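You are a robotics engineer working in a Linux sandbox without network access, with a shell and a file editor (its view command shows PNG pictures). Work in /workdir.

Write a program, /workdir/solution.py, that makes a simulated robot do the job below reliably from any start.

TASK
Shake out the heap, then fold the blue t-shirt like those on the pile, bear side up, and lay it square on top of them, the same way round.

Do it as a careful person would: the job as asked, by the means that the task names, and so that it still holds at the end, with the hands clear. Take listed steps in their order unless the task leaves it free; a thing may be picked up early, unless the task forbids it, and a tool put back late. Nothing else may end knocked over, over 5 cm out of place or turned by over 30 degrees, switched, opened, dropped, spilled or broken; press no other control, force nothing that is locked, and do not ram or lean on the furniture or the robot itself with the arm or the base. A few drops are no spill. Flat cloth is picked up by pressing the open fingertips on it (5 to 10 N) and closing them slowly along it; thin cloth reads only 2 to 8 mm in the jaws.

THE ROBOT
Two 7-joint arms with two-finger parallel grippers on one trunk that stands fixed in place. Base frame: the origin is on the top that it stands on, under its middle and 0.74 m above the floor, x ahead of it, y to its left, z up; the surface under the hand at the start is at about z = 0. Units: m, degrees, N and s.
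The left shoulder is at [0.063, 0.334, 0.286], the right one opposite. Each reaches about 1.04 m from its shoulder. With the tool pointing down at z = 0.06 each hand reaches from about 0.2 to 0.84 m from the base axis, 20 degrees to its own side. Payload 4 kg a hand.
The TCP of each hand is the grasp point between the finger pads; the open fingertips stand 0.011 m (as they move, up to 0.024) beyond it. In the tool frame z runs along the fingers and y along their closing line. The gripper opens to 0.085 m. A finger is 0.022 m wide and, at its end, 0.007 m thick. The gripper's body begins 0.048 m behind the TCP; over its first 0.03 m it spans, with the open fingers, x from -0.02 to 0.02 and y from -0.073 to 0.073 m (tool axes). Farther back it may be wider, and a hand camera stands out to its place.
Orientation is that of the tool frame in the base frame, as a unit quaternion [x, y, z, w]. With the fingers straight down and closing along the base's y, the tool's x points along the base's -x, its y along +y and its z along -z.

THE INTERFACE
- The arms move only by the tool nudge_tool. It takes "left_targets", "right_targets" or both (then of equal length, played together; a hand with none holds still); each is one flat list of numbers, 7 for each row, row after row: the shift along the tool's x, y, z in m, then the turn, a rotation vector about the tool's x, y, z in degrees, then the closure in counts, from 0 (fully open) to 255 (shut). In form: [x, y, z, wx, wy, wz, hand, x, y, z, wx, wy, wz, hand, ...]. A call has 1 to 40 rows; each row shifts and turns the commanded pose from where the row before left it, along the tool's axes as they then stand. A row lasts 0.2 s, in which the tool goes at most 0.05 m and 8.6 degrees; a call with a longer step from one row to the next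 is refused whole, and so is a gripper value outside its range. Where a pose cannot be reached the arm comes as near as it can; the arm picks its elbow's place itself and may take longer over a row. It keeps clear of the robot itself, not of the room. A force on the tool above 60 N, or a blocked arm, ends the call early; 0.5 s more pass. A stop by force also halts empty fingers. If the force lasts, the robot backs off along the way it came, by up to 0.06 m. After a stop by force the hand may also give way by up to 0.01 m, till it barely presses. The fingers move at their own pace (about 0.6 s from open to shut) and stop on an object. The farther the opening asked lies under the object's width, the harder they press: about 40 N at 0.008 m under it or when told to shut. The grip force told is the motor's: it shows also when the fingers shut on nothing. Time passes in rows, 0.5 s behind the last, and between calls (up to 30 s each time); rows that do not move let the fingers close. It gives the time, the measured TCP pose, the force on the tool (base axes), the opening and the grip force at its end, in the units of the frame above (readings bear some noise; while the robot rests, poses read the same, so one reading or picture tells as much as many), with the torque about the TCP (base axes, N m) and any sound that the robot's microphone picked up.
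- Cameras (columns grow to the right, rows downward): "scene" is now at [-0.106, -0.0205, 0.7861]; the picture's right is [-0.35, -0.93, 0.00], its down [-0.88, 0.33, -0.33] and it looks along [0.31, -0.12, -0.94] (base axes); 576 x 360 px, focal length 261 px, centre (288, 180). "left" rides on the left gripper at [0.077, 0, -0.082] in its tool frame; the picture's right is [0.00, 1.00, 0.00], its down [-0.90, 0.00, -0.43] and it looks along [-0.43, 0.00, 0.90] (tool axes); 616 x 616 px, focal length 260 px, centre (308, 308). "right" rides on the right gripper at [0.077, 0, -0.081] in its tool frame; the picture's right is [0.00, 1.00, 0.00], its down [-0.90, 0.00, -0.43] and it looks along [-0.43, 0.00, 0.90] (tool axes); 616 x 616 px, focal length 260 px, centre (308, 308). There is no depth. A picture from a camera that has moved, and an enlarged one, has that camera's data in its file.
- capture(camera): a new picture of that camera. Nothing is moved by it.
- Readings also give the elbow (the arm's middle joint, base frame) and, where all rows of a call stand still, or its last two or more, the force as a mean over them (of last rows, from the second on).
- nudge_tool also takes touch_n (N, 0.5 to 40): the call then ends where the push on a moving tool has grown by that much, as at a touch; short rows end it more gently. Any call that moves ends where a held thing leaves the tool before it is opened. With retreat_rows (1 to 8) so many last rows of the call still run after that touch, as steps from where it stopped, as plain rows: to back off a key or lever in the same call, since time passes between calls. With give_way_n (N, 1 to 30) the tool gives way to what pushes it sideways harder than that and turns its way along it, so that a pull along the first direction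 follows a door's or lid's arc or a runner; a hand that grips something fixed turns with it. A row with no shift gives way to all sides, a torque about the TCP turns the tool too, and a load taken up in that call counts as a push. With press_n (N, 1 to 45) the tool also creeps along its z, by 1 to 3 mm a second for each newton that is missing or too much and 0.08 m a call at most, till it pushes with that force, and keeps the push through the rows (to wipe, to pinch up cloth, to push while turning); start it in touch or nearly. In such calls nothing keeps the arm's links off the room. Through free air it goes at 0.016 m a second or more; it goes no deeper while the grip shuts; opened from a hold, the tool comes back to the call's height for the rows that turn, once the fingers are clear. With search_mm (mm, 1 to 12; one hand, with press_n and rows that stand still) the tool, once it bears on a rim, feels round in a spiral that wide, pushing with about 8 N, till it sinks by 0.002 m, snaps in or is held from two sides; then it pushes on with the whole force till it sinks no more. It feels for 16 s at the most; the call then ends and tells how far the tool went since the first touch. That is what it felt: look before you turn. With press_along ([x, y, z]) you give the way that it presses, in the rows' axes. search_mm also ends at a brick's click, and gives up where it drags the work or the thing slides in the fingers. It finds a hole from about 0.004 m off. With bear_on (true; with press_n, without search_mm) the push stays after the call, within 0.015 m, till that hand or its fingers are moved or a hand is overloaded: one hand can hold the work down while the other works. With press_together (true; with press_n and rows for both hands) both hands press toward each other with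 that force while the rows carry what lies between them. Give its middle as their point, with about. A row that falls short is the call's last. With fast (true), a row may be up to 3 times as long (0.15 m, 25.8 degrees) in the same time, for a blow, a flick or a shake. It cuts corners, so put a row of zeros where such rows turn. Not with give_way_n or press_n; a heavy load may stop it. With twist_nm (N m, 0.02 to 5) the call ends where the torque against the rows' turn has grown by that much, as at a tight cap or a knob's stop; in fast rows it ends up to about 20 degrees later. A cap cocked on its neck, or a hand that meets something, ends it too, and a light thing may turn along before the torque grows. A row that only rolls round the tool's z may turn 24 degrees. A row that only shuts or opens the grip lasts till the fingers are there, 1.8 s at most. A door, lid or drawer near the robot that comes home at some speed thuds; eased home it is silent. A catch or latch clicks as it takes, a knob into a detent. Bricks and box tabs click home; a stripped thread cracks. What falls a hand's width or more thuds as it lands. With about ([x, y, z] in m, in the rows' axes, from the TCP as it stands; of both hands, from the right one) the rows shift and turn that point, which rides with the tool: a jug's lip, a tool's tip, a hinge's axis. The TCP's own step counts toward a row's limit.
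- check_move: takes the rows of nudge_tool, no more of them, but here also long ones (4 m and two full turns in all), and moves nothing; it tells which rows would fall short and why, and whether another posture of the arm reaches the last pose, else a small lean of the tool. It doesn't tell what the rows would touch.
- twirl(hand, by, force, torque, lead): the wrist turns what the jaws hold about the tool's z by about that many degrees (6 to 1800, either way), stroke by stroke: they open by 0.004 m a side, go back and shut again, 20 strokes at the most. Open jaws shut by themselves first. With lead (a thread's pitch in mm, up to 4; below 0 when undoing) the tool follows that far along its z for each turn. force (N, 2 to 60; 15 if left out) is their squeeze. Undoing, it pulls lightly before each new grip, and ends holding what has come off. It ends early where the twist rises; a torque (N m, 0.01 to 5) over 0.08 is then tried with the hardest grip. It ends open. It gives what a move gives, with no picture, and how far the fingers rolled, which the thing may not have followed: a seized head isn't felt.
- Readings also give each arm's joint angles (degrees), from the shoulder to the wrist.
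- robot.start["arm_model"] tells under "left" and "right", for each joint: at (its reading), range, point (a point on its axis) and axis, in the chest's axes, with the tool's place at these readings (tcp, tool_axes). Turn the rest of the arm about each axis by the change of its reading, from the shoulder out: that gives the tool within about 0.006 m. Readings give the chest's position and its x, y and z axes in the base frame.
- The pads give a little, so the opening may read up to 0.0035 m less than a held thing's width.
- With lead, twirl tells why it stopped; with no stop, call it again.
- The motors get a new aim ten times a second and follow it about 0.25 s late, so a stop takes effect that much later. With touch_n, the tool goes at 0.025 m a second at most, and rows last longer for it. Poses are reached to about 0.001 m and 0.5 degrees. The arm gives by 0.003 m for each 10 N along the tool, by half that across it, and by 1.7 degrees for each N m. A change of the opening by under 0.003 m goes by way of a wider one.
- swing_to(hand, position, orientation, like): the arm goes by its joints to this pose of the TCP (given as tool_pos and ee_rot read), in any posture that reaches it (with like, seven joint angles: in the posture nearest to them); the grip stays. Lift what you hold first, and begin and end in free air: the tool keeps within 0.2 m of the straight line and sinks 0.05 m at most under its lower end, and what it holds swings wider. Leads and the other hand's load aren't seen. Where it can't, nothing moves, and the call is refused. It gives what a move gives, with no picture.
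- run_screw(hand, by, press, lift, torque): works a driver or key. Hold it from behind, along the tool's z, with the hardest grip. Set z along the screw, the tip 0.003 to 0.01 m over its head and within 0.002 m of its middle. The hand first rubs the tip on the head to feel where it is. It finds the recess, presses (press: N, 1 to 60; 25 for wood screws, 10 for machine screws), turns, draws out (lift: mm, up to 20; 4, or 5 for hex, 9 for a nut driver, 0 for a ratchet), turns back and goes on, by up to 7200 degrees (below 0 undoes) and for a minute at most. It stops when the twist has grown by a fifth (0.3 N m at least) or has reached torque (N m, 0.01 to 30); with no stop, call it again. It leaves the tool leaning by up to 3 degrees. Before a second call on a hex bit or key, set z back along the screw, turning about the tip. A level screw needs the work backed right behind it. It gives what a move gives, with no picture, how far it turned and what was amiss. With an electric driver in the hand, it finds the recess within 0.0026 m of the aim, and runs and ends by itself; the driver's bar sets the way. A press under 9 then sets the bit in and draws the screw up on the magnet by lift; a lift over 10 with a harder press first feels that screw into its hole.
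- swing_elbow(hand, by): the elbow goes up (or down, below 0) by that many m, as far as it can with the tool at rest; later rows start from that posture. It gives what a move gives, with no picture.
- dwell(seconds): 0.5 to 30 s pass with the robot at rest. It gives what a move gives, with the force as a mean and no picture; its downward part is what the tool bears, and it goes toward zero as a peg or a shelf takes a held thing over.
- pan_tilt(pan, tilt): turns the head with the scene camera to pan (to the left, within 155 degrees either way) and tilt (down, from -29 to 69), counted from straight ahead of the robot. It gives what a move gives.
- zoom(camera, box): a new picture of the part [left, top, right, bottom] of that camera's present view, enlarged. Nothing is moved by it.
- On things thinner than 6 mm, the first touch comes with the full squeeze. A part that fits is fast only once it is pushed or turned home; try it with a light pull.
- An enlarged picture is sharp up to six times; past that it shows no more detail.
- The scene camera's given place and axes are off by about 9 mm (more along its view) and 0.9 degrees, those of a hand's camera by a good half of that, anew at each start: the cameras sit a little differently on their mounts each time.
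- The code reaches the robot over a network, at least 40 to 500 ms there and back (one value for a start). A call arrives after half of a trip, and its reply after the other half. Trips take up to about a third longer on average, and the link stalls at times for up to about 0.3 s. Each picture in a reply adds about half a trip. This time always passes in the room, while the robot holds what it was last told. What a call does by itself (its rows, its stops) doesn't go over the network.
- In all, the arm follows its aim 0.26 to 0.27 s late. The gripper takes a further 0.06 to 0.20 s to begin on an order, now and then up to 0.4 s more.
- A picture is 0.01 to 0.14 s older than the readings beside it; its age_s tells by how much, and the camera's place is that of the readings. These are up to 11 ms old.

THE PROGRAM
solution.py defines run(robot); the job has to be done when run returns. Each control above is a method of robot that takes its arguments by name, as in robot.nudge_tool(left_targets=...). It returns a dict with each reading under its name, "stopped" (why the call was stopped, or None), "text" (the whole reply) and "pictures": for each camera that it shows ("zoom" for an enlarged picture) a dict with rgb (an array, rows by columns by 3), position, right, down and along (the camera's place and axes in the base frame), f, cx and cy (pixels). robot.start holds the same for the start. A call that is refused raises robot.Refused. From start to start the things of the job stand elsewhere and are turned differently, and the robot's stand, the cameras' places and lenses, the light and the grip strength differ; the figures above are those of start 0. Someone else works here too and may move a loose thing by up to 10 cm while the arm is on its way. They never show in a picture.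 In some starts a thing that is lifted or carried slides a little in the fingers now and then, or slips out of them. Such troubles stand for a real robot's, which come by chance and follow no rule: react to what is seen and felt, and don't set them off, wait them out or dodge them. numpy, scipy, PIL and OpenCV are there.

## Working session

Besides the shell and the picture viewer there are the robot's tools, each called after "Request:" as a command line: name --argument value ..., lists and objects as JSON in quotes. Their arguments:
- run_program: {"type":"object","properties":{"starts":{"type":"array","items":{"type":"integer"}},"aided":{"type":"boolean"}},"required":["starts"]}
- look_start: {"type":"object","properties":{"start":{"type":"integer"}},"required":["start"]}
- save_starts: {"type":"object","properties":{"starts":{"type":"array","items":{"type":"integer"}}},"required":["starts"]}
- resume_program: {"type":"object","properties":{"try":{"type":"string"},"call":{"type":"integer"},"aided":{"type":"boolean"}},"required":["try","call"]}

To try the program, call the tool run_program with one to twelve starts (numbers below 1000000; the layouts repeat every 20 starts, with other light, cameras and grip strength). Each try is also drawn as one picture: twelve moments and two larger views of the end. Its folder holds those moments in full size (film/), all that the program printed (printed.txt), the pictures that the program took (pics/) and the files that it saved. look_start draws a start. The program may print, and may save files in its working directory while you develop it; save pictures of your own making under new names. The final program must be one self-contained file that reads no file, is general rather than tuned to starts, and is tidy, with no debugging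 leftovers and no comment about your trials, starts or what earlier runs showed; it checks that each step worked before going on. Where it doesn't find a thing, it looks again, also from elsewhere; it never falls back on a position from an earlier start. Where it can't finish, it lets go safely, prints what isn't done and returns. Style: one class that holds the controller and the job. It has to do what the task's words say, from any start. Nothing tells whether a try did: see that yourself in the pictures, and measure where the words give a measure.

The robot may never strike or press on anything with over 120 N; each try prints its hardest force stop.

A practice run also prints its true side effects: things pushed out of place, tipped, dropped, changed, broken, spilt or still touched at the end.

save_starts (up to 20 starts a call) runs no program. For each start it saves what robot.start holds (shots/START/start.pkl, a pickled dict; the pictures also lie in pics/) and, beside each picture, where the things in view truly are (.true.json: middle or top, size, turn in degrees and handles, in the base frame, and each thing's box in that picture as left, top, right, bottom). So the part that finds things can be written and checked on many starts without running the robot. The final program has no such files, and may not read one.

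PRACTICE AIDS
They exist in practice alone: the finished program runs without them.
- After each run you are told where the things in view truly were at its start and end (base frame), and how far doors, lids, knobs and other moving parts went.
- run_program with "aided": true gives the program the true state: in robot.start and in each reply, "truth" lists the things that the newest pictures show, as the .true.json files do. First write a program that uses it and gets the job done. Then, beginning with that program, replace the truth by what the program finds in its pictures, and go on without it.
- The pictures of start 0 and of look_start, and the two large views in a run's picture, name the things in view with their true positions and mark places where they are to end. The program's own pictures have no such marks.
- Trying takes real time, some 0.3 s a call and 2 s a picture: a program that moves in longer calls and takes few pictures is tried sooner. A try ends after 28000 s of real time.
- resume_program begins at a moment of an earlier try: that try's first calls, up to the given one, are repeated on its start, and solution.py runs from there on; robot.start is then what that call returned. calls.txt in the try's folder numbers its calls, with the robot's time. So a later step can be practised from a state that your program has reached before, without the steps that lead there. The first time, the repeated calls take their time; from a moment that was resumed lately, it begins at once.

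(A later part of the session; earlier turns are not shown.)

View /workdir/runs/042_start303/film.png

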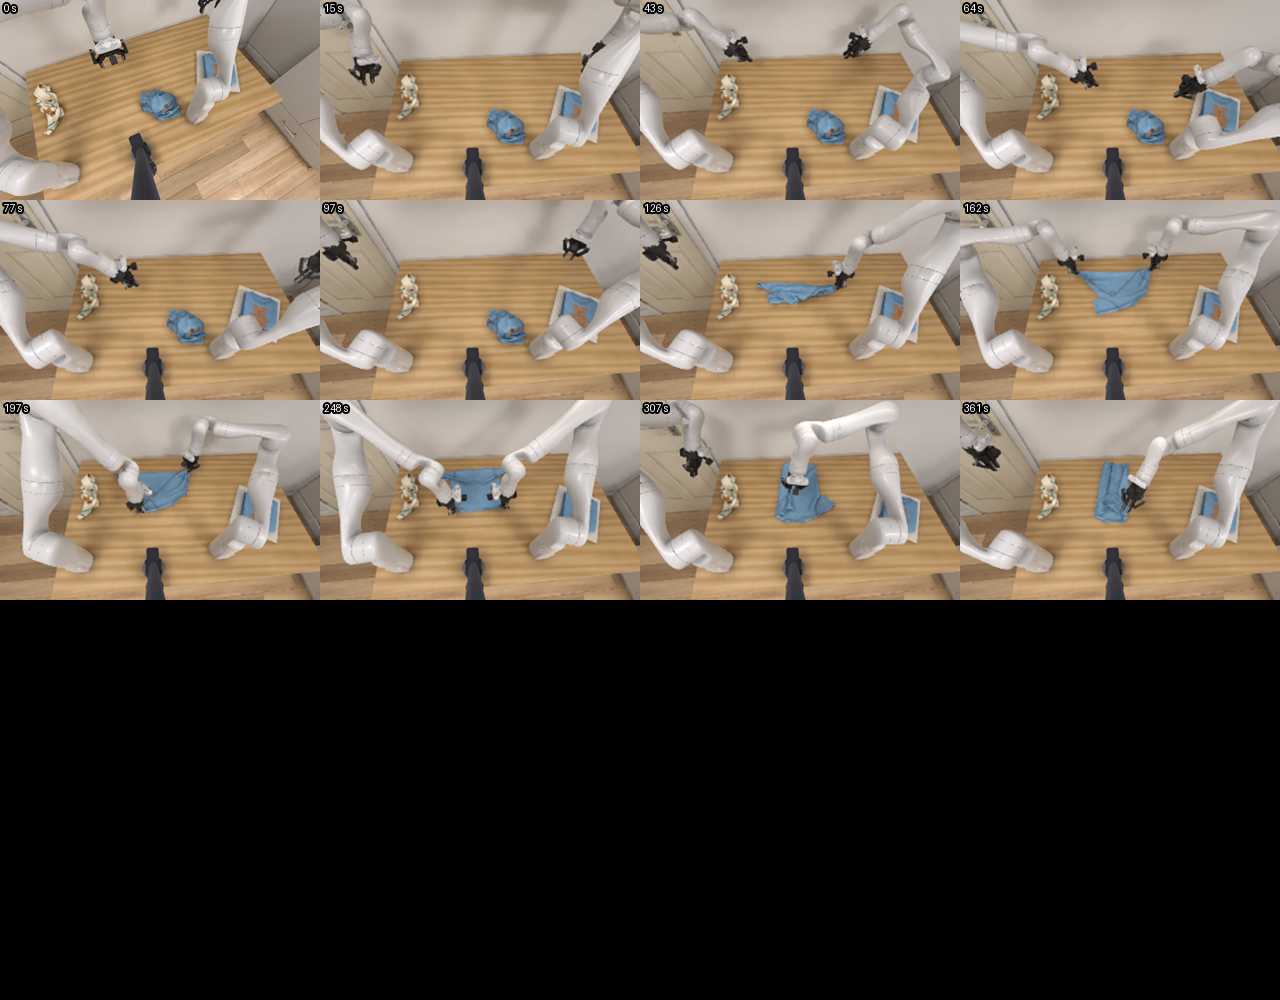

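View /workdir/pics/a.png

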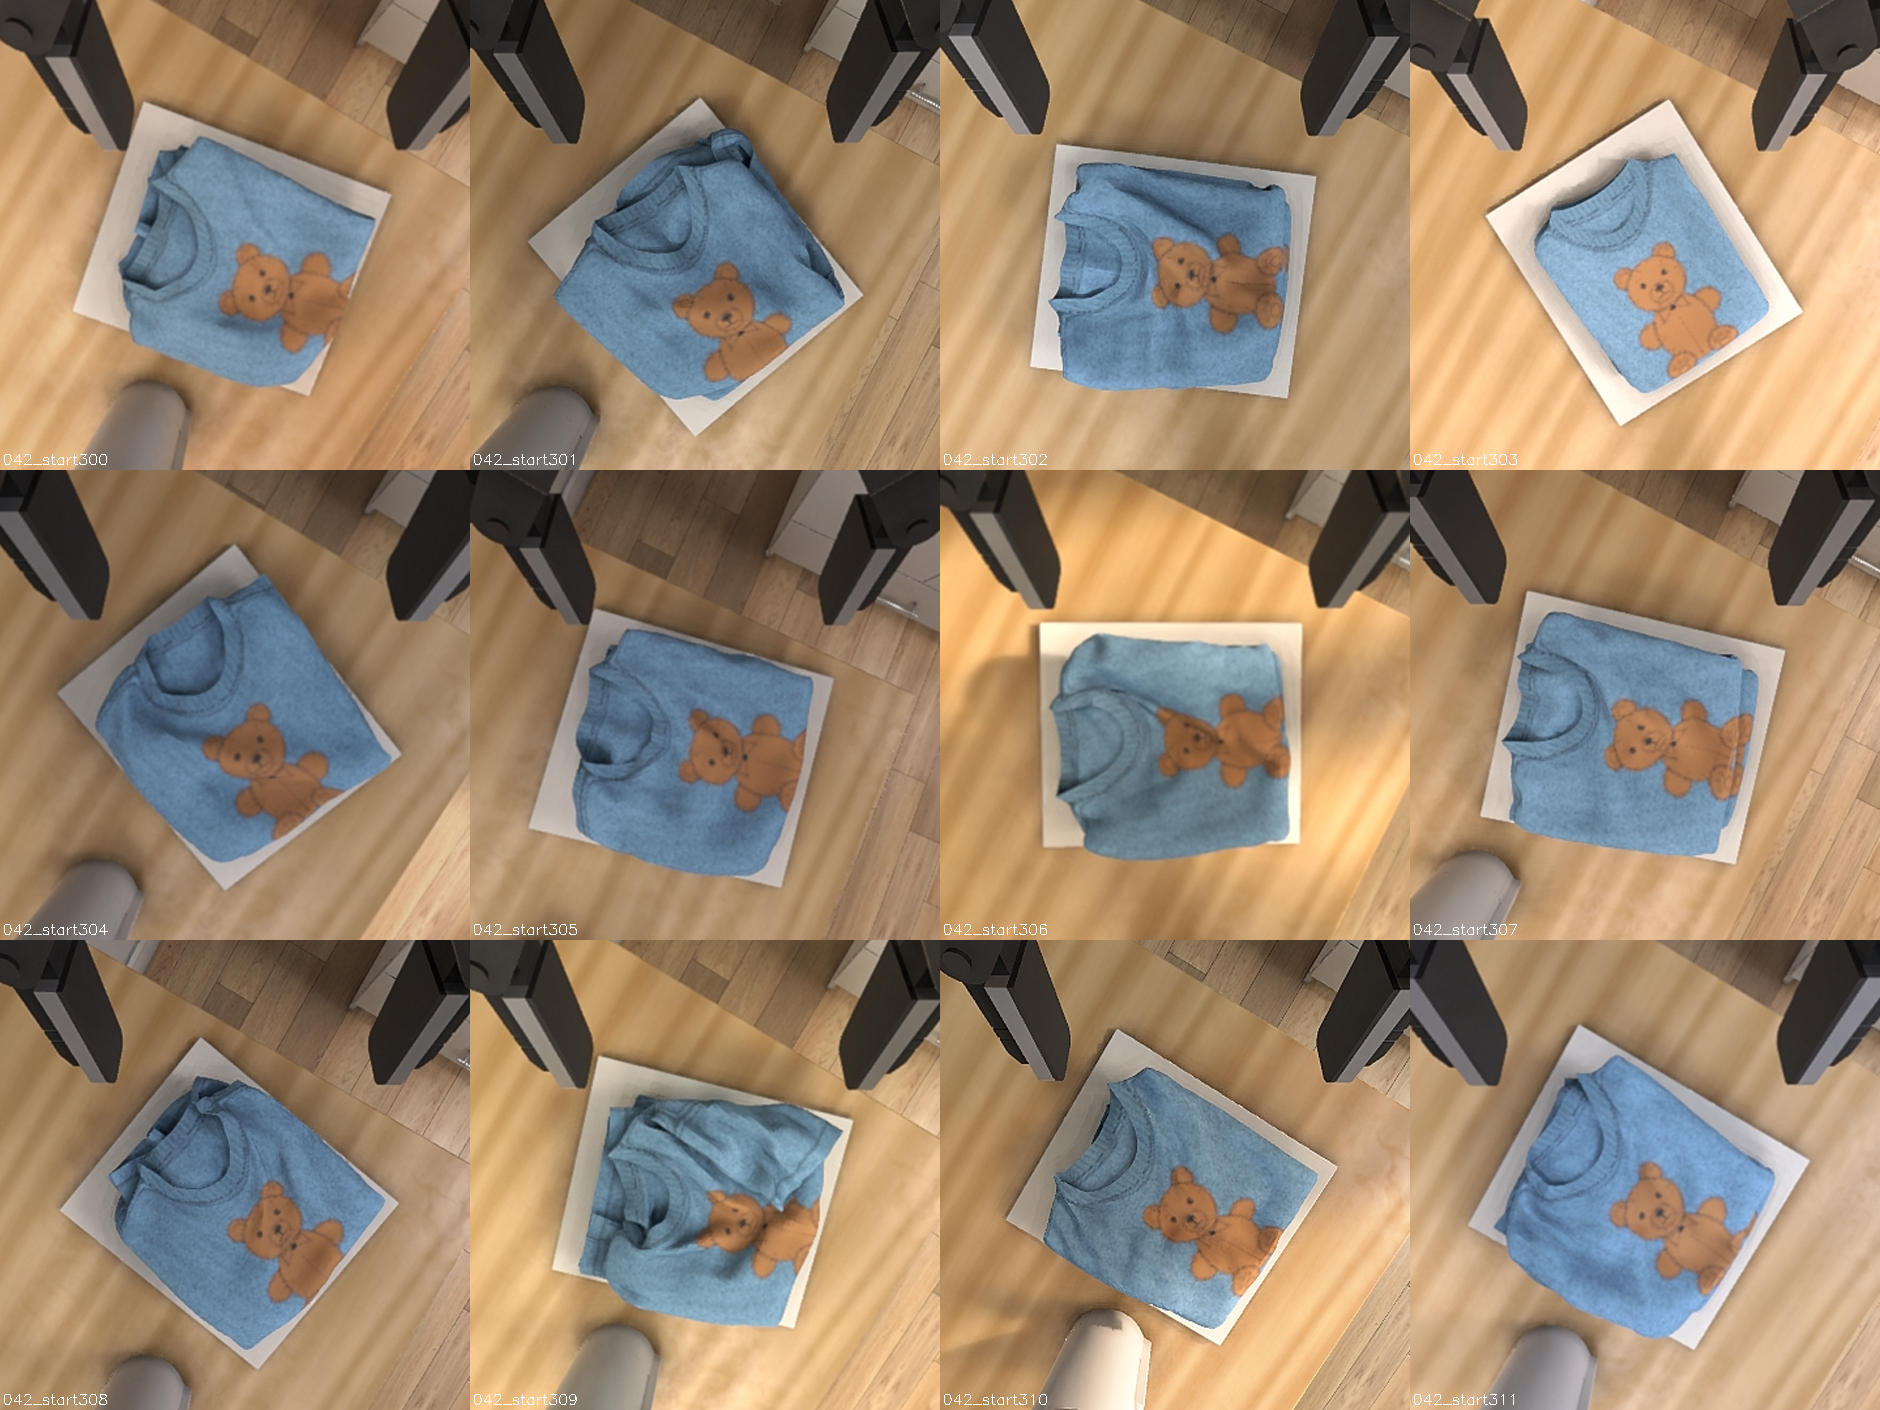

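```bash
cd /workdir && ls runs/042_start303 runs/042_start303/film; ls runs/042_start303/pics | tail -8; cat dev/m6.py; cat dev/m7.py; for s in 300 301 302 303 304 305 306 307 308 309 310 311; do echo "== $s"; wc -c runs/042_start$s/printed.txt; awk '{ $1="";$2="";$3=""; print }' runs/042_start$s/calls.txt | cut -c1-110 | sort | uniq -c | sort -rn | head -12; done
```

```text
runs/042_start303:
calls.txt
film
film.png
pics
printed.txt
solution.py

runs/042_start303/film:
00_0s.png
01_15s.png
02_43s.png
03_64s.png
04_77s.png
05_97s.png
06_126s.png
07_162s.png
08_197s.png
09_248s.png
10_307s.png
11_361s.png
147_zoom.json
147_zoom.png
148_zoom.json
148_zoom.png
170_zoom.json
170_zoom.png
191_zoom.json
191_zoom.png
# last right-hand picture of each try, mapped from above: m6.py RUN...
import sys,json; sys.path.insert(0,'/workdir/dev')
from maps import *
ims=[]
for d in [d for r in sys.argv[1:] for d in sorted(glob.glob(f'/workdir/runs/{r if "_" in r else r+"_start*"}'))]:
    f=sorted(glob.glob(d+'/pics/*_right.png'),key=lambda f:int(os.path.basename(f).split('_')[0]))[-1]
    im=cv2.imread(f)[110:470,128:488]; im=cv2.resize(im,(470,470),interpolation=cv2.INTER_CUBIC)[::-1,::-1].copy()
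    cv2.putText(im,d[-12:],(2,464),0,0.5,(255,255,255),1); ims.append(im)
util.sheet(ims,4,'/workdir/pics/a.png')
# the head camera's close-ups of tries: m7.py SIZE COLS TRY...
import sys,glob,os; sys.path.insert(0,'/workdir/dev')
import util,cv2
ims=[];S=int(sys.argv[1])
for d in sys.argv[3:]:
  for f in sorted(glob.glob(f'/workdir/runs/{d}/pics/*_zoom.png'),key=lambda f:int(os.path.basename(f).split('_')[0]))[5:]:
    im=cv2.imread(f); s=min(S/im.shape[1],0.66*S/im.shape[0]); im=cv2.resize(im,None,fx=s,fy=s,interpolation=cv2.INTER_AREA); cv2.putText(im,d[-3:]+':'+os.path.basename(f).split('_')[0],(2,14),0,0.45,(255,255,255),1); ims.append(im)
util.sheet(ims,int(sys.argv[2]),'/workdir/pics/a.png')
== 300
0 runs/042_start300/printed.txt
   1058    swing_to
    760    nudge_tool
    151    zoom
    146    swing_elbow
     36    capture
     31    dwell
      1    pan_tilt
== 301
0 runs/042_start301/printed.txt
    357    swing_to
    210    nudge_tool
     53    zoom
     42    swing_elbow
     20    dwell
      7    capture
      1    pan_tilt
== 302
0 runs/042_start302/printed.txt
    103    swing_to
     79    nudge_tool
     18    zoom
     11    swing_elbow
      7    capture
      3    dwell
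      1    pan_tilt
== 303
0 runs/042_start303/printed.txt
     76    swing_to
     57    nudge_tool
     16    zoom
     10    swing_elbow
      5    capture
      3    dwell
      1    pan_tilt
== 304
0 runs/042_start304/printed.txt
    139    swing_to
     86    nudge_tool
     20    zoom
     18    swing_elbow
      7    capture
      4    dwell
      1    pan_tilt
== 305
0 runs/042_start305/printed.txt
    147    swing_to
     86    nudge_tool
     20    zoom
     15    swing_elbow
      7    capture
      4    dwell
      1    pan_tilt
== 306
0 runs/042_start306/printed.txt
     93    swing_to
     79    nudge_tool
     18    zoom
     10    swing_elbow
      7    capture
      3    dwell
      1    pan_tilt
== 307
0 runs/042_start307/printed.txt
    151    swing_to
     93    nudge_tool
     22    zoom
     20    swing_elbow
      7    capture
      5    dwell
      1    pan_tilt
== 308
0 runs/042_start308/printed.txt
    625    swing_to
    407    nudge_tool
     98    zoom
     87    swing_elbow
     33    dwell
     12    capture
      1    pan_tilt
== 309
0 runs/042_start309/printed.txt
    133    swing_to
     88    nudge_tool
     20    zoom
     18    swing_elbow
      7    capture
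      4    dwell
      1    pan_tilt
== 310
0 runs/042_start310/printed.txt
    228    swing_to
    155    nudge_tool
     37    zoom
     30    swing_elbow
     12    dwell
      7    capture
      1    pan_tilt
== 311
0 runs/042_start311/printed.txt
    162    swing_to
     91    nudge_tool
     22    zoom
     19    swing_elbow
      6    capture
      5    dwell
      1    pan_tilt
```

```bash
cd /workdir && python3 dev/m7.py 460 4 042_start309 && for r in 025 037 039 040 042; do echo -n "$r: "; for d in runs/${r}_start*; do tail -1 $d/calls.txt | awk '{printf "%d ", $2}'; done; echo; done; grep -n "    def \|^class " solution.py | sed -n '60,140p'
```

```text
025: 621 807 558 550 823 560 551 1256 766 762 860 545 
037: 679 1227 507 2058 688 2113 1146 623 1704 493 733 563 
039: 719 626 2169 683 412 571 769 1126 1370 601 577 1763 
040: 611 471 879 972 1178 661 628 1256 494 570 451 551 
042: 5597 1812 550 382 601 602 466 762 3008 630 1196 787 
804:    def packet_of(shirt):
820:    def body_of(shirt, width=WIDTH, laid_out=False):
831:        def misses(pose):
851:    def look_hanging(self):
864:    def look_down(self, place, z, allowed=True):
874:    def off_pile(self, margin):
879:    def find_pile(self):
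898:    def above(station, height=0.1):
901:    def descent(self, places, headings, z=0.0):
907:    def pinch(self, ways, drift=None):
927:    def check_hold(self, *hands):
932:    def rise(self, *hands):
939:    def let_go(self, *hands):
944:    def shake(self, hands, stroke, times):
955:    def middle(self, z):
959:    def draw_out(self, place, inward):
977:    def pair(self, middle, span, facing, cameras):
983:    def laying(self, span, cameras, length):
991:    def turning(self, span, cameras, way_round):
997:    def shake_out(self, places, by_hem):
1032:    def take_edges(self, edges, path, rounded=False):
1053:    def arc(edges, crease, height, land):
1070:    def smooth_off(self, outwards):
1079:    def get_ready(self):
1095:    def recover(self):
1110:    def persist(self, step, times):
1119:    def heading(self, hand):
1125:    def lies_ready(shirt, body, slack):
1133:    def fetch(self):
1153:    def find_shirt(self):
1163:    def hem_grips(shirt, body, depth):
1172:    def corner_pairs(self, tips, left_at, by_hem):
1187:    def single_grips(self, shirt, tips):
1194:    def spread(self):
1224:    def fold(self, edges, crease, height, land):
1230:    def fold_side(self, shirt, body, hand, width):
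1243:    def fold_top(self, shirt, body):
1251:        def shoulder(out):
1260:    def sides_folded(self, shirt):
1272:    def folded(self, shirt):
1280:    def fold_up(self):
1297:    def slide_path(self, fold):
1318:    def stack(self):
1334:    def smooth_out(self):
1348:    def check_stack(self):
1361:    def insist(self, neat):
1367:    def do_job(self):
1376:    def run(self):
```

View /workdir/pics/a.png

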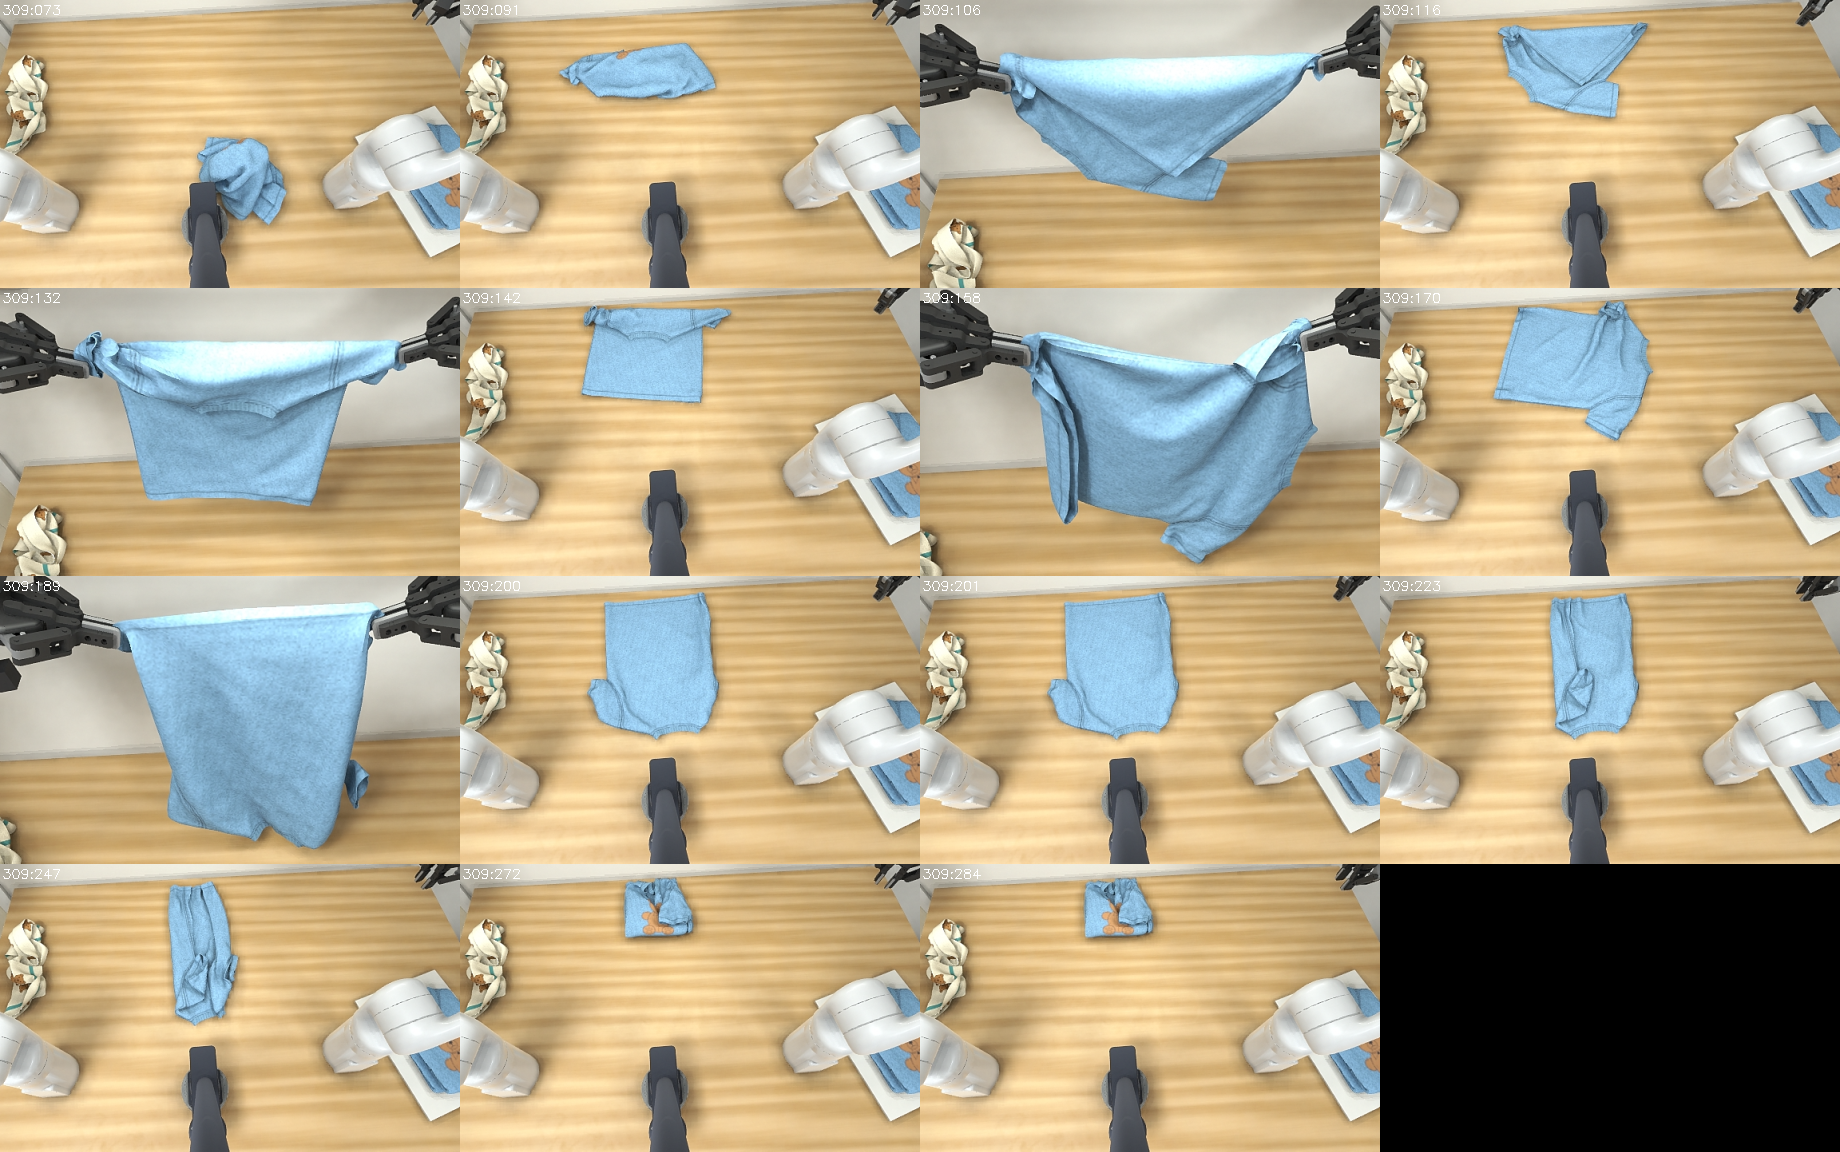

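```bash
cd /workdir && sed -n '1040,1389p' solution.py
```

```text
                  for hand, (place, outward) in edges.items()}
        for sides in itertools.product((90, -90), repeat=len(edges)):
            headings = {hand: edges[hand][1] + side for hand, side in zip(edges, sides)}
            high, low = self.descent(starts, headings)
            if rounded:
                high = {hand: (low[hand][0] + at(0.07 * course(outward), 0.07), low[hand][1])
                        for hand, (_, outward) in edges.items()}
            further = [self.station(places, {hand: headings[hand] + turns[hand] for hand in edges})
                       for places, turns in path]
            ways.append([high, low] + further)
        return self.pinch(ways, {hand: -drift * course(edges[hand][1]) for hand in edges})[1]

    @staticmethod
    def arc(edges, crease, height, land):
        """The path on which held edges go over a crease (a frame), and the edges as they land."""
        landed, path = {}, []
        for hand, (place, outward) in edges.items():
            along, across = within(crease, place)
            landed[hand] = spot(crease, along, -across), 2 * bearing(crease[1]) - outward
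        for angle in np.radians([40, 75, 110, 145, 180]):
            share, places, turns = (1 - np.cos(angle)) / 2, {}, {}
            for hand in edges:
                start, end = (place - TAB * course(outward)
                              for place, outward in (edges[hand], landed[hand]))
                rise = height * np.linalg.norm(end - start) * np.sin(angle)
                places[hand] = at(start + share * (end - start), land + rise)
                turns[hand] = share * wrap(landed[hand][1] + 180 - edges[hand][1])
            path.append((places, turns))
        return path, landed

    def smooth_off(self, outwards):
        """Let go of edges and stroke them flat in doing so."""
        self.move({**{hand: (None, None, 205) for hand in outwards}, "rows": 2}, {},
                  {hand: (self.goal[hand][0] + at(0.03 * course(outward), 0.003),)
                   for hand, outward in outwards.items()}, pace=0.012)
        self.rise(*outwards)

    # ------------------------------------------------------------------ the job

    def get_ready(self):
        """Find the wall, the free part of the table and the pile."""
        self.call("pan_tilt", pan=-5, tilt=60)
        self.survey()
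        self.move({hand: (None, None, LOOSE) for hand in HANDS})
        for hand in HANDS:
            self.duck(hand)
        self.park()
        bare = self.survey()
        left_end = (GRID > 0.22).all(-1) & (GRID[..., 0] < self.wall - 0.05)
        taken = GRID[morph(~bare, cv2.MORPH_OPEN, 4) & left_end]
        self.lane = np.clip(taken[:, 1].min(initial=1) - 0.36, -0.08, -0.01)
        self.calibrate(bare)
        self.survey()
        self.find_pile()

    def recover(self):
        """After a mishap, put down what is still held and get the hands clear."""
        holding = [hand for hand in HANDS if self.holds(hand) and self.goal[hand][0][2] > 0.2]
        busy = [hand for hand in HANDS if self.grip[hand] == SHUT or self.goal[hand][0][2] < 0.1]
        if holding:
            headings = {hand: self.heading(hand) for hand in busy}
            out = self.span() / 2 - 0.01 if len(holding) == 2 else 0.2
            stops = [{hand: self.middle(z) + [0, out * SIDE[hand], 0] for hand in busy}
                     for z in (0.25, 0.03)]
            with contextlib.suppress(Trouble):
                self.move(*(self.station(stop, headings) for stop in stops))
        if busy:
            with contextlib.suppress(Trouble):
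                self.let_go(*busy)

    def persist(self, step, times):
        """Do a step, and begin it anew where it goes wrong."""
        for _ in range(times - 1):
            try:
                return step()
            except Trouble:
                self.recover()
        return step()

    def heading(self, hand):
        """The side that a hand's camera would be on with the fingers set upright."""
        axes = self.goal[hand][1]
        return bearing([axes[0, 0] - axes[1, 1], axes[1, 0] + axes[0, 1]])

    @staticmethod
    def lies_ready(shirt, body, slack):
        """Whether the shirt lies bear down, neck to the robot, and at full size but for a slack."""
        along, across = within(body, shirt["outline"])
        shoulders = [along[np.abs(across - out) < 0.005].max(initial=0) for out in (-0.085, 0.085)]
        return (area_of(shirt["bear"]) < 0.0005 and abs(wrap(bearing(body[1]) - 180)) < 15
                and min(shoulders) > (LENGTH - 0.02) * (1 - slack)
                and area_of(shirt["mask"]) > 0.127 * (1 - 1.5 * slack))

    def fetch(self):
        """Look for the shirt with a hand's camera, and carry it to the free table."""
        place, z = None, 0.0
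        for view in (spot(self.pile, 0.15, 0), np.array([0.36, -0.4]), self.middle(0)[:2]):
            with contextlib.suppress(Trouble):
                mask = self.look_down(view, 0.02, self.off_pile(0.04))["mask"]
                place = GRID.reshape(-1, 2)[ndimage.distance_transform_edt(mask).argmax()]
                break
        if place is None and self.reached_pile:
            place, z = spot(self.pile, 0.04, 0), PILE_TOP + 0.005
        if place is None:
            raise Trouble("the shirt is not to be seen")
        stops = [at(place, 0.2), at((0.4, -0.45), 0.26),
                 self.middle(0.3), self.middle(0.05) + [0, 0.12, 0]]
        self.move(*self.pinch([self.descent({RIGHT: place}, {RIGHT: heading}, z)
                               + [self.station({RIGHT: stop}, {RIGHT: heading}) for stop in stops]
                               for heading in (90, -90, 0, 180)])[1])
        self.let_go(RIGHT)
        self.reached_pile = False

    def find_shirt(self):
        """Map the shirt on the free table, after fetching it there if need be."""
        with contextlib.suppress(Trouble):
            shirt = self.look()
            if shirt["middle"][1] > -0.36:
                return shirt
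        self.fetch()
        return self.look()

    @staticmethod
    def hem_grips(shirt, body, depth):
        """Places near both ends of the hem that lie so deep in the cloth."""
        along, across = within(body, shirt["outline"])
        ends = across[along < 0.03]
        wishes = spot(body, depth, np.clip([ends.max() - 0.016, ends.min() + 0.016],
                                           0.016 - WIDTH / 2, WIDTH / 2 - 0.016))
        cells = GRID[CELL * ndimage.distance_transform_edt(shirt["mask"]) > depth]
        return [cells[np.linalg.norm(cells - wish, axis=1).argmin()] for wish in wishes]

    def corner_pairs(self, tips, left_at, by_hem):
        """Pairs of corners to shake the shirt by, the best first, without the one just left.

        Sharp corners far apart open it most; those a body's width apart may be the hem's.
        """
        pairs = []
        for (a, _, sharp_a), (b, _, sharp_b) in itertools.combinations(tips, 2):
            gap = np.linalg.norm(a - b)
            fresh = any(all(np.linalg.norm(tip - place) > 0.11 for place in left_at) for tip in (a, b))
            if fresh and by_hem and 0.15 < gap < 0.31:
                pairs.append((sharp_a + sharp_b + self.random.uniform(0, 20), a, b))
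            if fresh and not by_hem and gap > 0.27:
                pairs.append((1000 * gap + min(sharp_a, 90) + min(sharp_b, 90), a, b))
        return [pair[1:] for pair in sorted(pairs, key=lambda pair: -pair[0])]

    def single_grips(self, shirt, tips):
        """Places to lift the shirt by with one hand, the best first."""
        tips = tips + [(shirt["middle"], self.random.uniform(0, 180), 0)]
        return [tip[:2] for tip in sorted(tips, key=lambda tip: (
            0.3 * abs(tip[0][0] - 0.4) - np.linalg.norm(tip[0] - shirt["middle"])
            - 0.0005 * min(tip[2], 90) + self.random.uniform(0, 0.02)))]

    def spread(self):
        """Shake the shirt out till it lies flat and ready for folding."""
        left_at, by_corners, by_hem, misses = [], 0, 0, 0
        for shakes in range(24):
            shirt = self.persist(self.find_shirt, 3)
            body = self.body_of(shirt)
            if body and self.lies_ready(shirt, body, 0.004 * shakes):
                return
            tips = [(tip + (TAB + 0.015 * (misses % 4)) * inward, bearing(inward), sharpness)
                    for tip, inward, sharpness in corners_of(shirt["outline"])]
            steps = []
            if body and by_hem < 4:
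                pair = self.hem_grips(shirt, body, 0.004 + 0.008 * (misses % 3))
                steps += [(self.shake_out, pair, True)]
            if by_corners in (2, 4):
                pairs = self.corner_pairs(tips, left_at, True)
                steps += [(self.shake_out, pair, True) for pair in pairs[:2]]
            if by_corners < 6:
                pairs = self.corner_pairs(tips, left_at, False)
                steps += [(self.shake_out, pair, False) for pair in pairs[:2]]
            steps += [(self.draw_out, *grip) for grip in self.single_grips(shirt, tips)]
            try:
                left_at, misses = self.first_with_room(steps[misses // 3 % len(steps):]), 0
                by_corners = by_corners + (not body) if left_at else 0
                by_hem = by_hem + bool(body) if left_at else 0
            except Trouble:
                left_at, misses = [], misses + 1
                self.recover()
        raise Trouble("the shirt could not be shaken out flat")

    def fold(self, edges, crease, height, land):
        path, landed = self.arc(edges, crease, height, land)
        self.move(*self.take_edges(edges, path), pace=0.025)
        self.check_hold(*edges)
        self.smooth_off({hand: outward for hand, (_, outward) in landed.items()})

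    def fold_side(self, shirt, body, hand, width):
        """Lay the side that is toward a hand, with its sleeve, over onto the back."""
        side = -SIDE[hand]
        outward = bearing(body[1]) + 90 * side
        along, across = within(body, shirt["outline"])
        sleeve = shirt["outline"][np.argmax(side * across - 0.4 * np.abs(along - CUFF))]
        edge = (side * across)[along < 0.04].max()
        hem = spot(body, 0.018, side * np.clip(edge, width / 2 - 0.025, width / 2 + 0.01))
        crease = spot(body, 0, side * (width / 2 - FLAP - 0.004)), body[1]
        grips = [{hand: (hem, outward + slant), OTHER[hand]: (sleeve, outward + slant)}
                 for slant in (0, 15, -15)]
        self.first_with_room((self.fold, edges, crease, 0.3, 0.018) for edges in grips)

    def fold_top(self, shirt, body):
        """Lay the top over onto the hem, which brings the bear up."""
        cells = GRID[shirt["mask"]]
        along = within(body, cells)[0]
        lower, upper = cells[along < 0.12].mean(0), cells[along > along.max() - 0.12].mean(0)
        strip, neck = (upper, unit(upper - lower)), bearing(upper - lower)
        along, across = within(strip, shirt["outline"])

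        def shoulder(out):
            return spot(strip, along[np.abs(across - out) < 0.004].max(initial=along.max() - 0.04), out)

        to_wall = self.wall - spot(strip, along.max(), 0)[0]
        crease = spot(strip, along.max() - min(PILE_LENGTH + 0.007, to_wall / 2), 0), course(neck + 90)
        grips = [{hand: (shoulder(-out * side), neck - slant * side) for hand, side in SIDE.items()}
                 for out, slant in ((0.078, 55), (0.082, 70), (0.078, 40))]
        self.first_with_room((self.fold, edges, crease, 0.26, 0.024) for edges in grips)

    def sides_folded(self, shirt):
        """How many sides of the shirt lie folded in, and the frame of its body."""
        for count in range(3):
            width = WIDTH - count * FLAP
            body = self.body_of(shirt, width, laid_out=True)
            if body:
                along, across = within(body, shirt["outline"])
                if abs(along.max() - LENGTH) < 0.07 and all(
                        (-SIDE[hand] * across).max() < width / 2 + 0.04 for hand in HANDS[:count]):
                    return count, body
        raise Trouble("the shirt did not fold as it should")

    def folded(self, shirt):
        """The shirt as a packet, if it has the pile's size and shows its bear; else None."""
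        packet = self.packet_of(shirt)
        if (packet and np.abs(packet["size"] - [PILE_LENGTH, PILE_WIDTH]).max() < 0.05
                and area_of(packet["bear"]) > 0.003):
            return packet
        return None

    def fold_up(self):
        """Fold both sides in and then the top down, looking at the result of each fold."""
        for _ in range(8):
            shirt = self.look()
            packet = self.folded(shirt)
            if packet:
                return packet
            count, body = self.sides_folded(shirt)
            try:
                if count < 2:
                    self.fold_side(shirt, body, HANDS[count], WIDTH - count * FLAP)
                else:
                    self.fold_top(shirt, body)
            except Trouble:
                self.recover()
        raise Trouble("the shirt could not be folded")

    def slide_path(self, fold):
        """The path on which the packet, drawn by the middle of its fold, ends square on the pile.

        The packet trails like a cart, so the path is laid out for its axle. The hand rises
        before the pile, so that the packet's corners clear the pile's edge.
        """
        axle = 0.15
        end, corner = axle - PILE_LENGTH / 2 + 0.006, spot(self.pile, 0.28, 0.012)
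        stops = [spot(fold, axle, 0), spot(fold, axle - 0.1, 0),
                 np.array([max(corner[0] + 0.07, 0.32), max(corner[1] + 0.1, self.pile[0][1] + 0.05)]),
                 corner, spot(self.pile, end, 0.005)]
        track = interpolate.BSpline([0, 0, 0, 1, 2, 3, 3, 3], stops, 2)
        path = []
        for share in np.linspace(0, 3, 22)[1:]:
            ahead = unit(track(share, 1))
            place = track(share) + (axle - TAB) * ahead
            z = np.interp(np.linalg.norm(place - spot(self.pile, end - axle + TAB, 0)),
                          [0, 0.06, 0.12, 0.26, 0.34], [0.072, 0.115, 0.155, 0.11, 0.025])
            path.append(({RIGHT: at(place, z)}, {RIGHT: bearing(-ahead) - bearing(fold[1])}))
        return path

    def stack(self):
        """Draw the folded shirt onto the pile."""
        self.find_pile()
        packet = self.folded(self.look())
        if packet is None or abs(bearing(packet["frame"][1]) - 30) > 70:
            raise Trouble("the folded shirt does not lie ready")
        frame = packet["middle"], packet["frame"][1]
        along, across = within(frame, packet["outline"])
        fold = spot(frame, along[np.abs(across) < 0.015].min() + 0.002, 0), frame[1]
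        edge = {RIGHT: (fold[0], bearing(-fold[1]))}
        way = self.take_edges(edge, self.slide_path(fold), rounded=True)
        self.reached_pile = True
        self.move(*way, pace=0.025)
        self.check_hold(RIGHT)
        self.smooth_off({RIGHT: bearing(-self.pile[1])})

    def smooth_out(self):
        """Stroke the stacked shirt outward from its middle, where drawing it leaves a trough."""
        stops = [at(spot(self.pile, along, 0), PILE_TOP + z)
                 for along in (-0.025, 0.02, 0.065) for z in (0.07, 0.028)]
        way = self.approach([[{RIGHT: (stop, aim(bearing(self.pile[1]) + turn, 20)),
                               "stiff": (10, 1, 10)} for stop in stops] for turn in (180, 0)])[1]
        for high, low in zip(way[::2], way[1::2]):
            self.move(dict(high, **{RIGHT: (*high[RIGHT], LOOSE)}), low)
            stroke = {RIGHT: (low[RIGHT][0] - 0.01 * UP, None, OPEN), "rows": 7}
            self.move({"rows": 8}, stroke, {"rows": 2},
                      press_n=2.5, press_along=(-UP @ self.goal[RIGHT][1]).tolist())
            self.move(high)
        self.let_go(RIGHT)

    def check_stack(self):
        """See that the shirt lies on the pile, bear up and the same way round; tell if neatly."""
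        top = self.folded(self.look_down(self.pile[0], PILE_TOP + 0.02))
        if top is None:
            raise Trouble("the shirt does not lie folded on the pile")
        along, across = within(self.pile, GRID[top["bear"]])
        slant = np.degrees(np.arctan2(2 * np.cov(along, across)[0, 1], along.var() - across.var())) / 2
        overhang = area_of(top["mask"] & self.off_pile(0.03))
        in_place = -0.08 < along.mean() < 0 and abs(across.mean()) < 0.045
        if not (in_place and abs(slant) < 18 and overhang < 0.001):
            raise Trouble("the shirt does not lie square on the pile")
        return abs(across.mean()) < 0.035 and abs(slant) < 10

    def insist(self, neat):
        """Have work that is passable but not neat done anew, though no more than twice."""
        if not neat and self.refolds < 2:
            self.refolds += 1
            raise Trouble("the folded shirt is not neat")

    def do_job(self):
        self.spread()
        packet = self.fold_up()
        self.insist(area_of(packet["mask"]) > 0.865 * packet["size"].prod())
        self.persist(self.stack, 2)
        with contextlib.suppress(Trouble):
            self.persist(self.smooth_out, 2)
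        self.insist(self.persist(self.check_stack, 2))

    def run(self):
        try:
            self.persist(self.get_ready, 3)
            self.persist(self.do_job, 6)
        except Trouble as trouble:
            self.recover()
            print(f"The shirt is not folded and stacked as asked: {trouble}.")
        if self.wall:
            with contextlib.suppress(Trouble):
                self.park()


def run(robot):
    ShirtFolder(robot).run()
```

```bash
cd /workdir; cat dev/slv.py; cat dev/maps.py; cat dev/ed.py; sed -n '775,850p' solution.py; sed -n '895,958p;997,1040p' solution.py; grep -n "^CUFF\|^WIDTH\|^LENGTH" solution.py; nproc
```

```text
# sleeves through the folds: slv.py RUN...
import sys,re; sys.path.insert(0,'/workdir/dev')
from maps import *
T=lambda D,name='blue t-shirt':next(t for t in D['truth'] if t['name']==name)
sh=lambda D:dict(mask=D['mask'],bear=D['bear'],outline=outline_of(D['mask']),middle=GRID[D['mask']].mean(0))
rows=[]
for d in [d for r in sys.argv[1:] for d in sorted(glob.glob(f'/workdir/runs/{r}_start*'))]:
    n=0;flat=two=None
    for l in open(d+'/log.txt'):
        m=re.match(r'\[(\d+)\]',l)
        if m: n=int(m.group(1))
        if 'NOTE sides 0' in l: flat=n
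        if 'NOTE sides 2' in l: two=n
        if 'NOTE fill' in l:
            F,S,P=(load(f'{d}/map{k:03d}.pkl') for k in (flat,two,n))
            if not F['truth']: continue
            b0=ShirtFolder.body_of(sh(F),laid_out=True); b2=ShirtFolder.body_of(sh(S),PILE_WIDTH,laid_out=True); p=ShirtFolder.packet_of(sh(P))
            c=lambda D:np.array(T(D)['own_corners'])[2:,:2]
            for k in range(2):
                s=np.sign(within(b0,c(F)[k])[1]); al,ac=within(b0,sh(F)['outline'])
                g=np.argmax(s*ac+0.25*al-(al<0.2))
                rows.append((-s*within((np.array(T(P)['centre'][:2]),p['frame'][1]),c(P)[k])[1],d[-3:],'LR'[int(s>0)],s*within(b0,c(F)[k])[1]-WIDTH/2,T(F)['own_corners'][2+k][2],s*ac[g]-WIDTH/2,al[g],s*within(b2,c(S)[k])[1],float(l.split()[-1])))
for r in sorted(rows)[::-1]: print('packet %+.3f %s %s flat out %+.3f z %.3f grip out %.3f along %.3f strip %+.3f fill %.3f'%r)
import sys,glob,pickle,numpy as np,cv2,os
sys.path.insert(0,'/workdir/dev')
from core import *
import util
def load(f):
    d=pickle.load(open(f,'rb')); d['rgb']=cv2.imdecode(d['png'],1)
    for k in ('mask','bear'): d[k]=np.unpackbits(d[k])[:MAP_SHAPE[0]*MAP_SHAPE[1]].reshape(MAP_SHAPE)>0
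    d['name']=f.split('/')[-2].replace('start','s')+':'+os.path.basename(f)[3:6]
    return d
def view(d,scale=1.0,x0=0.0,x1=0.72,y0=-0.42,y1=0.34,extra=None,rim=True):
    im=d['rgb'][...,::-1]
    i0,j0=((np.array([x0,y0])-ORIGIN)/CELL).round().astype(int); i1,j1=((np.array([x1,y1])-ORIGIN)/CELL).round().astype(int)
    im=cv2.resize(im[i0:i1,j0:j1][::-1,::-1],None,fx=scale,fy=scale,interpolation=cv2.INTER_CUBIC if scale>1 else cv2.INTER_AREA)
    px=lambda p:(int(((y1-p[1])/CELL-.5)*scale),int(((x1-p[0])/CELL-.5)*scale))
    if rim and d['mask'].any():
        o=outline_of(d['mask'])
        for p in o[::2]: cv2.circle(im,px(p),0,(0,255,255),-1)
    for t in d.get('truth') or []:
        if t['name']=='blue t-shirt':
            for k,c in enumerate(t['own_corners']): cv2.circle(im,px(c),3,(0,0,255) if k<2 else (0,200,0),1)
            cv2.circle(im,px(t['neck']),3,(255,0,255),1)
    if extra: extra(im,px)
    cv2.putText(im,d['name'],(2,im.shape[0]-4),0,0.4,(255,255,255),1)
    return im
if __name__=='__main__':
    fs=[f for a in sys.argv[3:] for f in sorted(glob.glob(f'/workdir/runs/{a}/map*.pkl') if '/' not in a else glob.glob(f'/workdir/runs/{a}.pkl'))]
    util.sheet([view(load(f),float(sys.argv[1])) for f in fs],int(sys.argv[2]),'/workdir/pics/a.png')
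def sub(f,a,b,n=1):
    f='/workdir/src/'+f; s=open(f).read(); assert s.count(a)>=1,(f,a); assert n==0 or s.count(a)==n,(f,a,s.count(a)); open(f,'w').write(s.replace(a,b))
def between(f,a,b,new):
    f='/workdir/src/'+f; s=open(f).read(); i=s.index(a); j=s.index(b,i) if b else len(s); open(f,'w').write(s[:i]+new+s[j:])
H,M,V,A,J='00_head.py','20_motion.py','30_vision.py','40_handle.py','50_job.py'

        self.mount = optimize.least_squares(residuals, np.zeros(6), x_scale=0.01).x

    def cloth_in(self, rgb, wood, allowed):
        """Masks of the largest piece of blue cloth and of its bear in a map."""
        blueness, redness = np.moveaxis(self.tints(rgb) - wood, -1, 0)
        core = morph((blueness > 0.77) & allowed & rgb.all(-1), cv2.MORPH_OPEN, 1)
        blue = morph(core, cv2.MORPH_DILATE, 2) & (blueness > 0.5)
        orange = morph((cv2.GaussianBlur(redness, (0, 0), 1.2) > 0.075) & (blueness < 0.4),
                       cv2.MORPH_OPEN, 2)
        near = ndimage.binary_fill_holes(morph(blue, cv2.MORPH_CLOSE, 30))
        mask = largest(ndimage.binary_fill_holes(morph(blue | orange & near, cv2.MORPH_CLOSE, 2)))
        return mask, morph(mask & (blueness < 0.35), cv2.MORPH_OPEN, 3)

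    def shirt_in(self, rgb, wood, allowed):
        """The shape of the blue cloth in a map of the table."""
        mask, bear = self.cloth_in(rgb, wood, allowed)
        if area_of(mask) < 0.008:
            raise Trouble("the shirt is not to be seen")
        return dict(mask=mask, bear=bear, outline=outline_of(mask), middle=GRID[mask].mean(0))

    def look(self):
        """Take the hands out of the way and map the shirt as it lies on the table."""
        self.park()
        picture = self.close_up([(x, y, 0) for x in (-0.08, self.wall + 0.02) for y in (-0.5, 0.38)])
        free = (GRID[..., 0] < self.wall + 0.03) & (np.linalg.norm(GRID - self.pile[0], axis=-1) > 0.2)
        return self.shirt_in(from_above(picture, 0.004), self.wood, free & ~FOOT)

    @staticmethod
    def packet_of(shirt):
        """A folded shirt's size and frame (middle, way to the collar); None without a bear."""
        solid = morph(shirt["mask"], cv2.MORPH_OPEN, 8)
        if area_of(solid) < 0.02:
            return None
        mask = cv2.fillConvexPoly(np.zeros(MAP_SHAPE), cv2.convexHull(np.argwhere(solid.T)), 1) > 0
        bear = largest(morph(mask & ~shirt["mask"] | shirt["bear"], cv2.MORPH_OPEN, 4))
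        if area_of(bear) < 0.0015:
            return None
        outline = outline_of(mask)
        middle, size, angle = cv2.minAreaRect(outline.astype(np.float32))
        quarters = round(wrap(bearing(middle - GRID[bear].mean(0)) - angle) / 90)
        return dict(shirt, bear=bear, outline=outline, size=np.roll(size, quarters),
                    frame=(np.array(middle), course(angle + 90 * quarters)))

    @staticmethod
    def body_of(shirt, width=WIDTH, laid_out=False):
        """The hem's middle and the way to the neck, if the lower body lies flat; else None.

        Of a shirt that has been laid out it is known that the hem is toward the wall.
        """
        mask = shirt["mask"]
        depth = CELL * (ndimage.distance_transform_edt(mask) - ndimage.distance_transform_edt(~mask))
        rim = np.array([(0, across) for across in np.linspace(-0.42, 0.42, 16) * width]
                       + [(along, side * width / 2) for side in (1, -1)
                          for along in np.linspace(0.03, 0.18, 10)])

        def misses(pose):
            return sample(depth, spot((pose[:2], course(pose[2])), *rim.T))

        tips = [corner[0] for corner in corners_of(shirt["outline"])]
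        guesses = [[*shirt["middle"] + [0.2, 0], 180]] if laid_out else [
            [*(a + b) / 2, bearing(b - a) + 90] for a, b in itertools.permutations(tips, 2)
            if abs(np.linalg.norm(b - a) - width) < 0.06
            and (shirt["middle"] - a) @ course(bearing(b - a) + 90) > 0.08]
        if not guesses:
            return None
        fits = [optimize.least_squares(misses, guess, loss="soft_l1", f_scale=0.006,
                                       x_scale=[0.01, 0.01, 3]) for guess in guesses]
        best = min(fits, key=lambda fit: fit.cost)
        body = best.x[:2], course(best.x[2])
        along, across = within(body, GRID)
        inside = (along > 0.012) & (along < 0.19) & (np.abs(across) < width / 2 - 0.015)
        beside = (along < 0.17) & ((along < -0.015) | (np.abs(across) > width / 2 + 0.02))
        amiss = area_of((inside & ~mask) | (beside & mask))
        return body if amiss < (0.003 if laid_out else 0.002) else None

    # ------------------------------------------------------------------ handling cloth

    @staticmethod
    def above(station, height=0.1):
        return {hand: (place + height * UP, axes) for hand, (place, axes) in station.items()}

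    def descent(self, places, headings, z=0.0):
        """The two stations, high and low, by which hands come down on places."""
        low = self.station({hand: np.array([min(place[0], self.wall - 0.03), place[1], z + 0.012])
                            for hand, place in places.items()}, headings, True)
        return [self.above(low), dict(low, stiff=(30, 2, 30))]

    def pinch(self, ways, drift=None):
        """Pinch the cloth where one of the ways comes down; tell its index and further stations.

        A hand with a drift moves by it as the jaws close, so that one finger can stay put.
        """
        ways = [way + [self.above(way[-1])] for way in ways]
        index, (high, low, *further, _) = self.approach(ways)
        hands = [hand for hand in HANDS if hand in low]
        drift = {hand: at((drift or {}).get(hand, (0, 0)), 0) for hand in hands}
        for force, deeper in ((6, 0.0), (9, 0.6)):
            places = {hand: low[hand][0] + deeper * drift[hand] for hand in hands}
            self.move({hand: (*high[hand], AJAR) for hand in hands},
                      dict({hand: (places[hand], low[hand][1]) for hand in hands}, stiff=low["stiff"]))
            shut = {hand: (places[hand] + drift[hand], None, SHUT) for hand in hands}
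            self.move({"rows": 2}, dict(shut, rows=5, stiff=(30, 30, 30)), {}, press_n=force)
            hands = [hand for hand in hands if not self.holds(hand)]
            if not hands:
                return index, further
        raise Trouble(f"the {hands[0]} hand caught no cloth")

    def check_hold(self, *hands):
        for hand in hands:
            if not self.holds(hand):
                raise Trouble(f"the {hand} hand holds no cloth")

    def rise(self, *hands):
        """Lift hands off the cloth, as far as the arms have room."""
        low = {hand: self.goal[hand] for hand in hands if self.goal[hand][0][2] < 0.15}
        if low:
            roomy = (z for z in (0.1, 0.07, 0.05) if self.from_here([self.above(low, z)])[0] > -0.005)
            self.move(self.above(low, next(roomy, 0.035)))

    def let_go(self, *hands):
        """Open the jaws a little and rise from the cloth."""
        self.move({**{hand: (None, None, LOOSE) for hand in hands}, "rows": 2}, {})
        self.rise(*hands)

    def shake(self, hands, stroke, times):
        self.check_hold(*hands)
        targets = {}
        for hand in hands:
            step = np.asarray(stroke) @ self.goal[hand][1]
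            targets[hand + "_targets"] = [float(number) for sign in (1, 0, -1, 0) * times
                                          for number in (*sign * step, 0, 0, 0, SHUT)]
        if self.call("nudge_tool", fast=True, **targets)["stopped"]:
            self.goal.update({hand: self.measured(hand) for hand in hands})
        self.check_hold(*hands)

    def middle(self, z):
        """A point over the middle of the free part of the table."""
        return np.array([min(self.wall - 0.23, 0.42), self.lane, z])

    def shake_out(self, places, by_hem):
        """Shake the shirt out between both hands and lay it down; tell where the hands left it."""
        left, right = sorted(places, key=lambda place: -place[1])
        facing, gap = bearing(left - right), np.linalg.norm(left - right)
        span = max(gap - 0.004, 0.255) if by_hem else gap + 0.015
        lift = np.linspace([*(left + right) / 2, 0.16, gap - 0.01, facing],
                           [*self.middle(HANG), span, 90], 3)
        choices = [dict(zip(HANDS, turns)) for turns in
                   ((180, 0), (0, 180), (0, 0), (180, 180), (-90, -90), (90, 90))]
        index, way = self.pinch([
            self.descent({LEFT: left, RIGHT: right}, {hand: facing + cameras[hand] for hand in HANDS})
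            + [self.pair(stop[:3], *stop[3:], cameras) for stop in lift]
            + self.laying(span, cameras, LENGTH if by_hem else 0.33) for cameras in choices])
        cameras = choices[index]
        if span > gap + 0.03:  # the cloth between the hands may come taut before they get there
            self.move(way[0])
            with contextlib.suppress(Trouble):
                self.move(*way[1:3], touch_n=12)
            self.check_hold(*HANDS)
            span = self.span() - 0.005
            self.move(self.pair(self.middle(HANG), span, 90, cameras))
        else:
            self.move(*way[:3])
        self.shake(HANDS, [0.07, 0, -0.04], 2)
        self.call("dwell", seconds=0.5)
        length, bear = self.look_hanging()
        way = self.laying(span, cameras, LENGTH if by_hem else min(length, 0.4))
        if by_hem and bear > 0.001:
            way = max((self.turning(span, cameras, way_round) for way_round in (1, -1)),
                      key=lambda option: self.from_here(option)[0])
        self.move(*way, pace=0.035)
        left_at = [self.goal[hand][0][:2] for hand in HANDS]
        self.let_go(*HANDS)
        return left_at

    def take_edges(self, edges, path, rounded=False):
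        """Gather up edges, given as (place, outward bearing); tell the stations of the path.

        The path lists (fingertip places, turns of the jaws since the pinch) for the hands.
        A rounded edge is met aslant from outside, so that the jaws close round its crest.
        """
        ways, drift = [], 0.017
        starts = {hand: place - (TAB - drift) * course(outward)
                  for hand, (place, outward) in edges.items()}
17:WIDTH, LENGTH = 0.312, 0.425  # of the flat shirt's body
18:CUFF = 0.305  # how far from the hem the sleeves end
2
```

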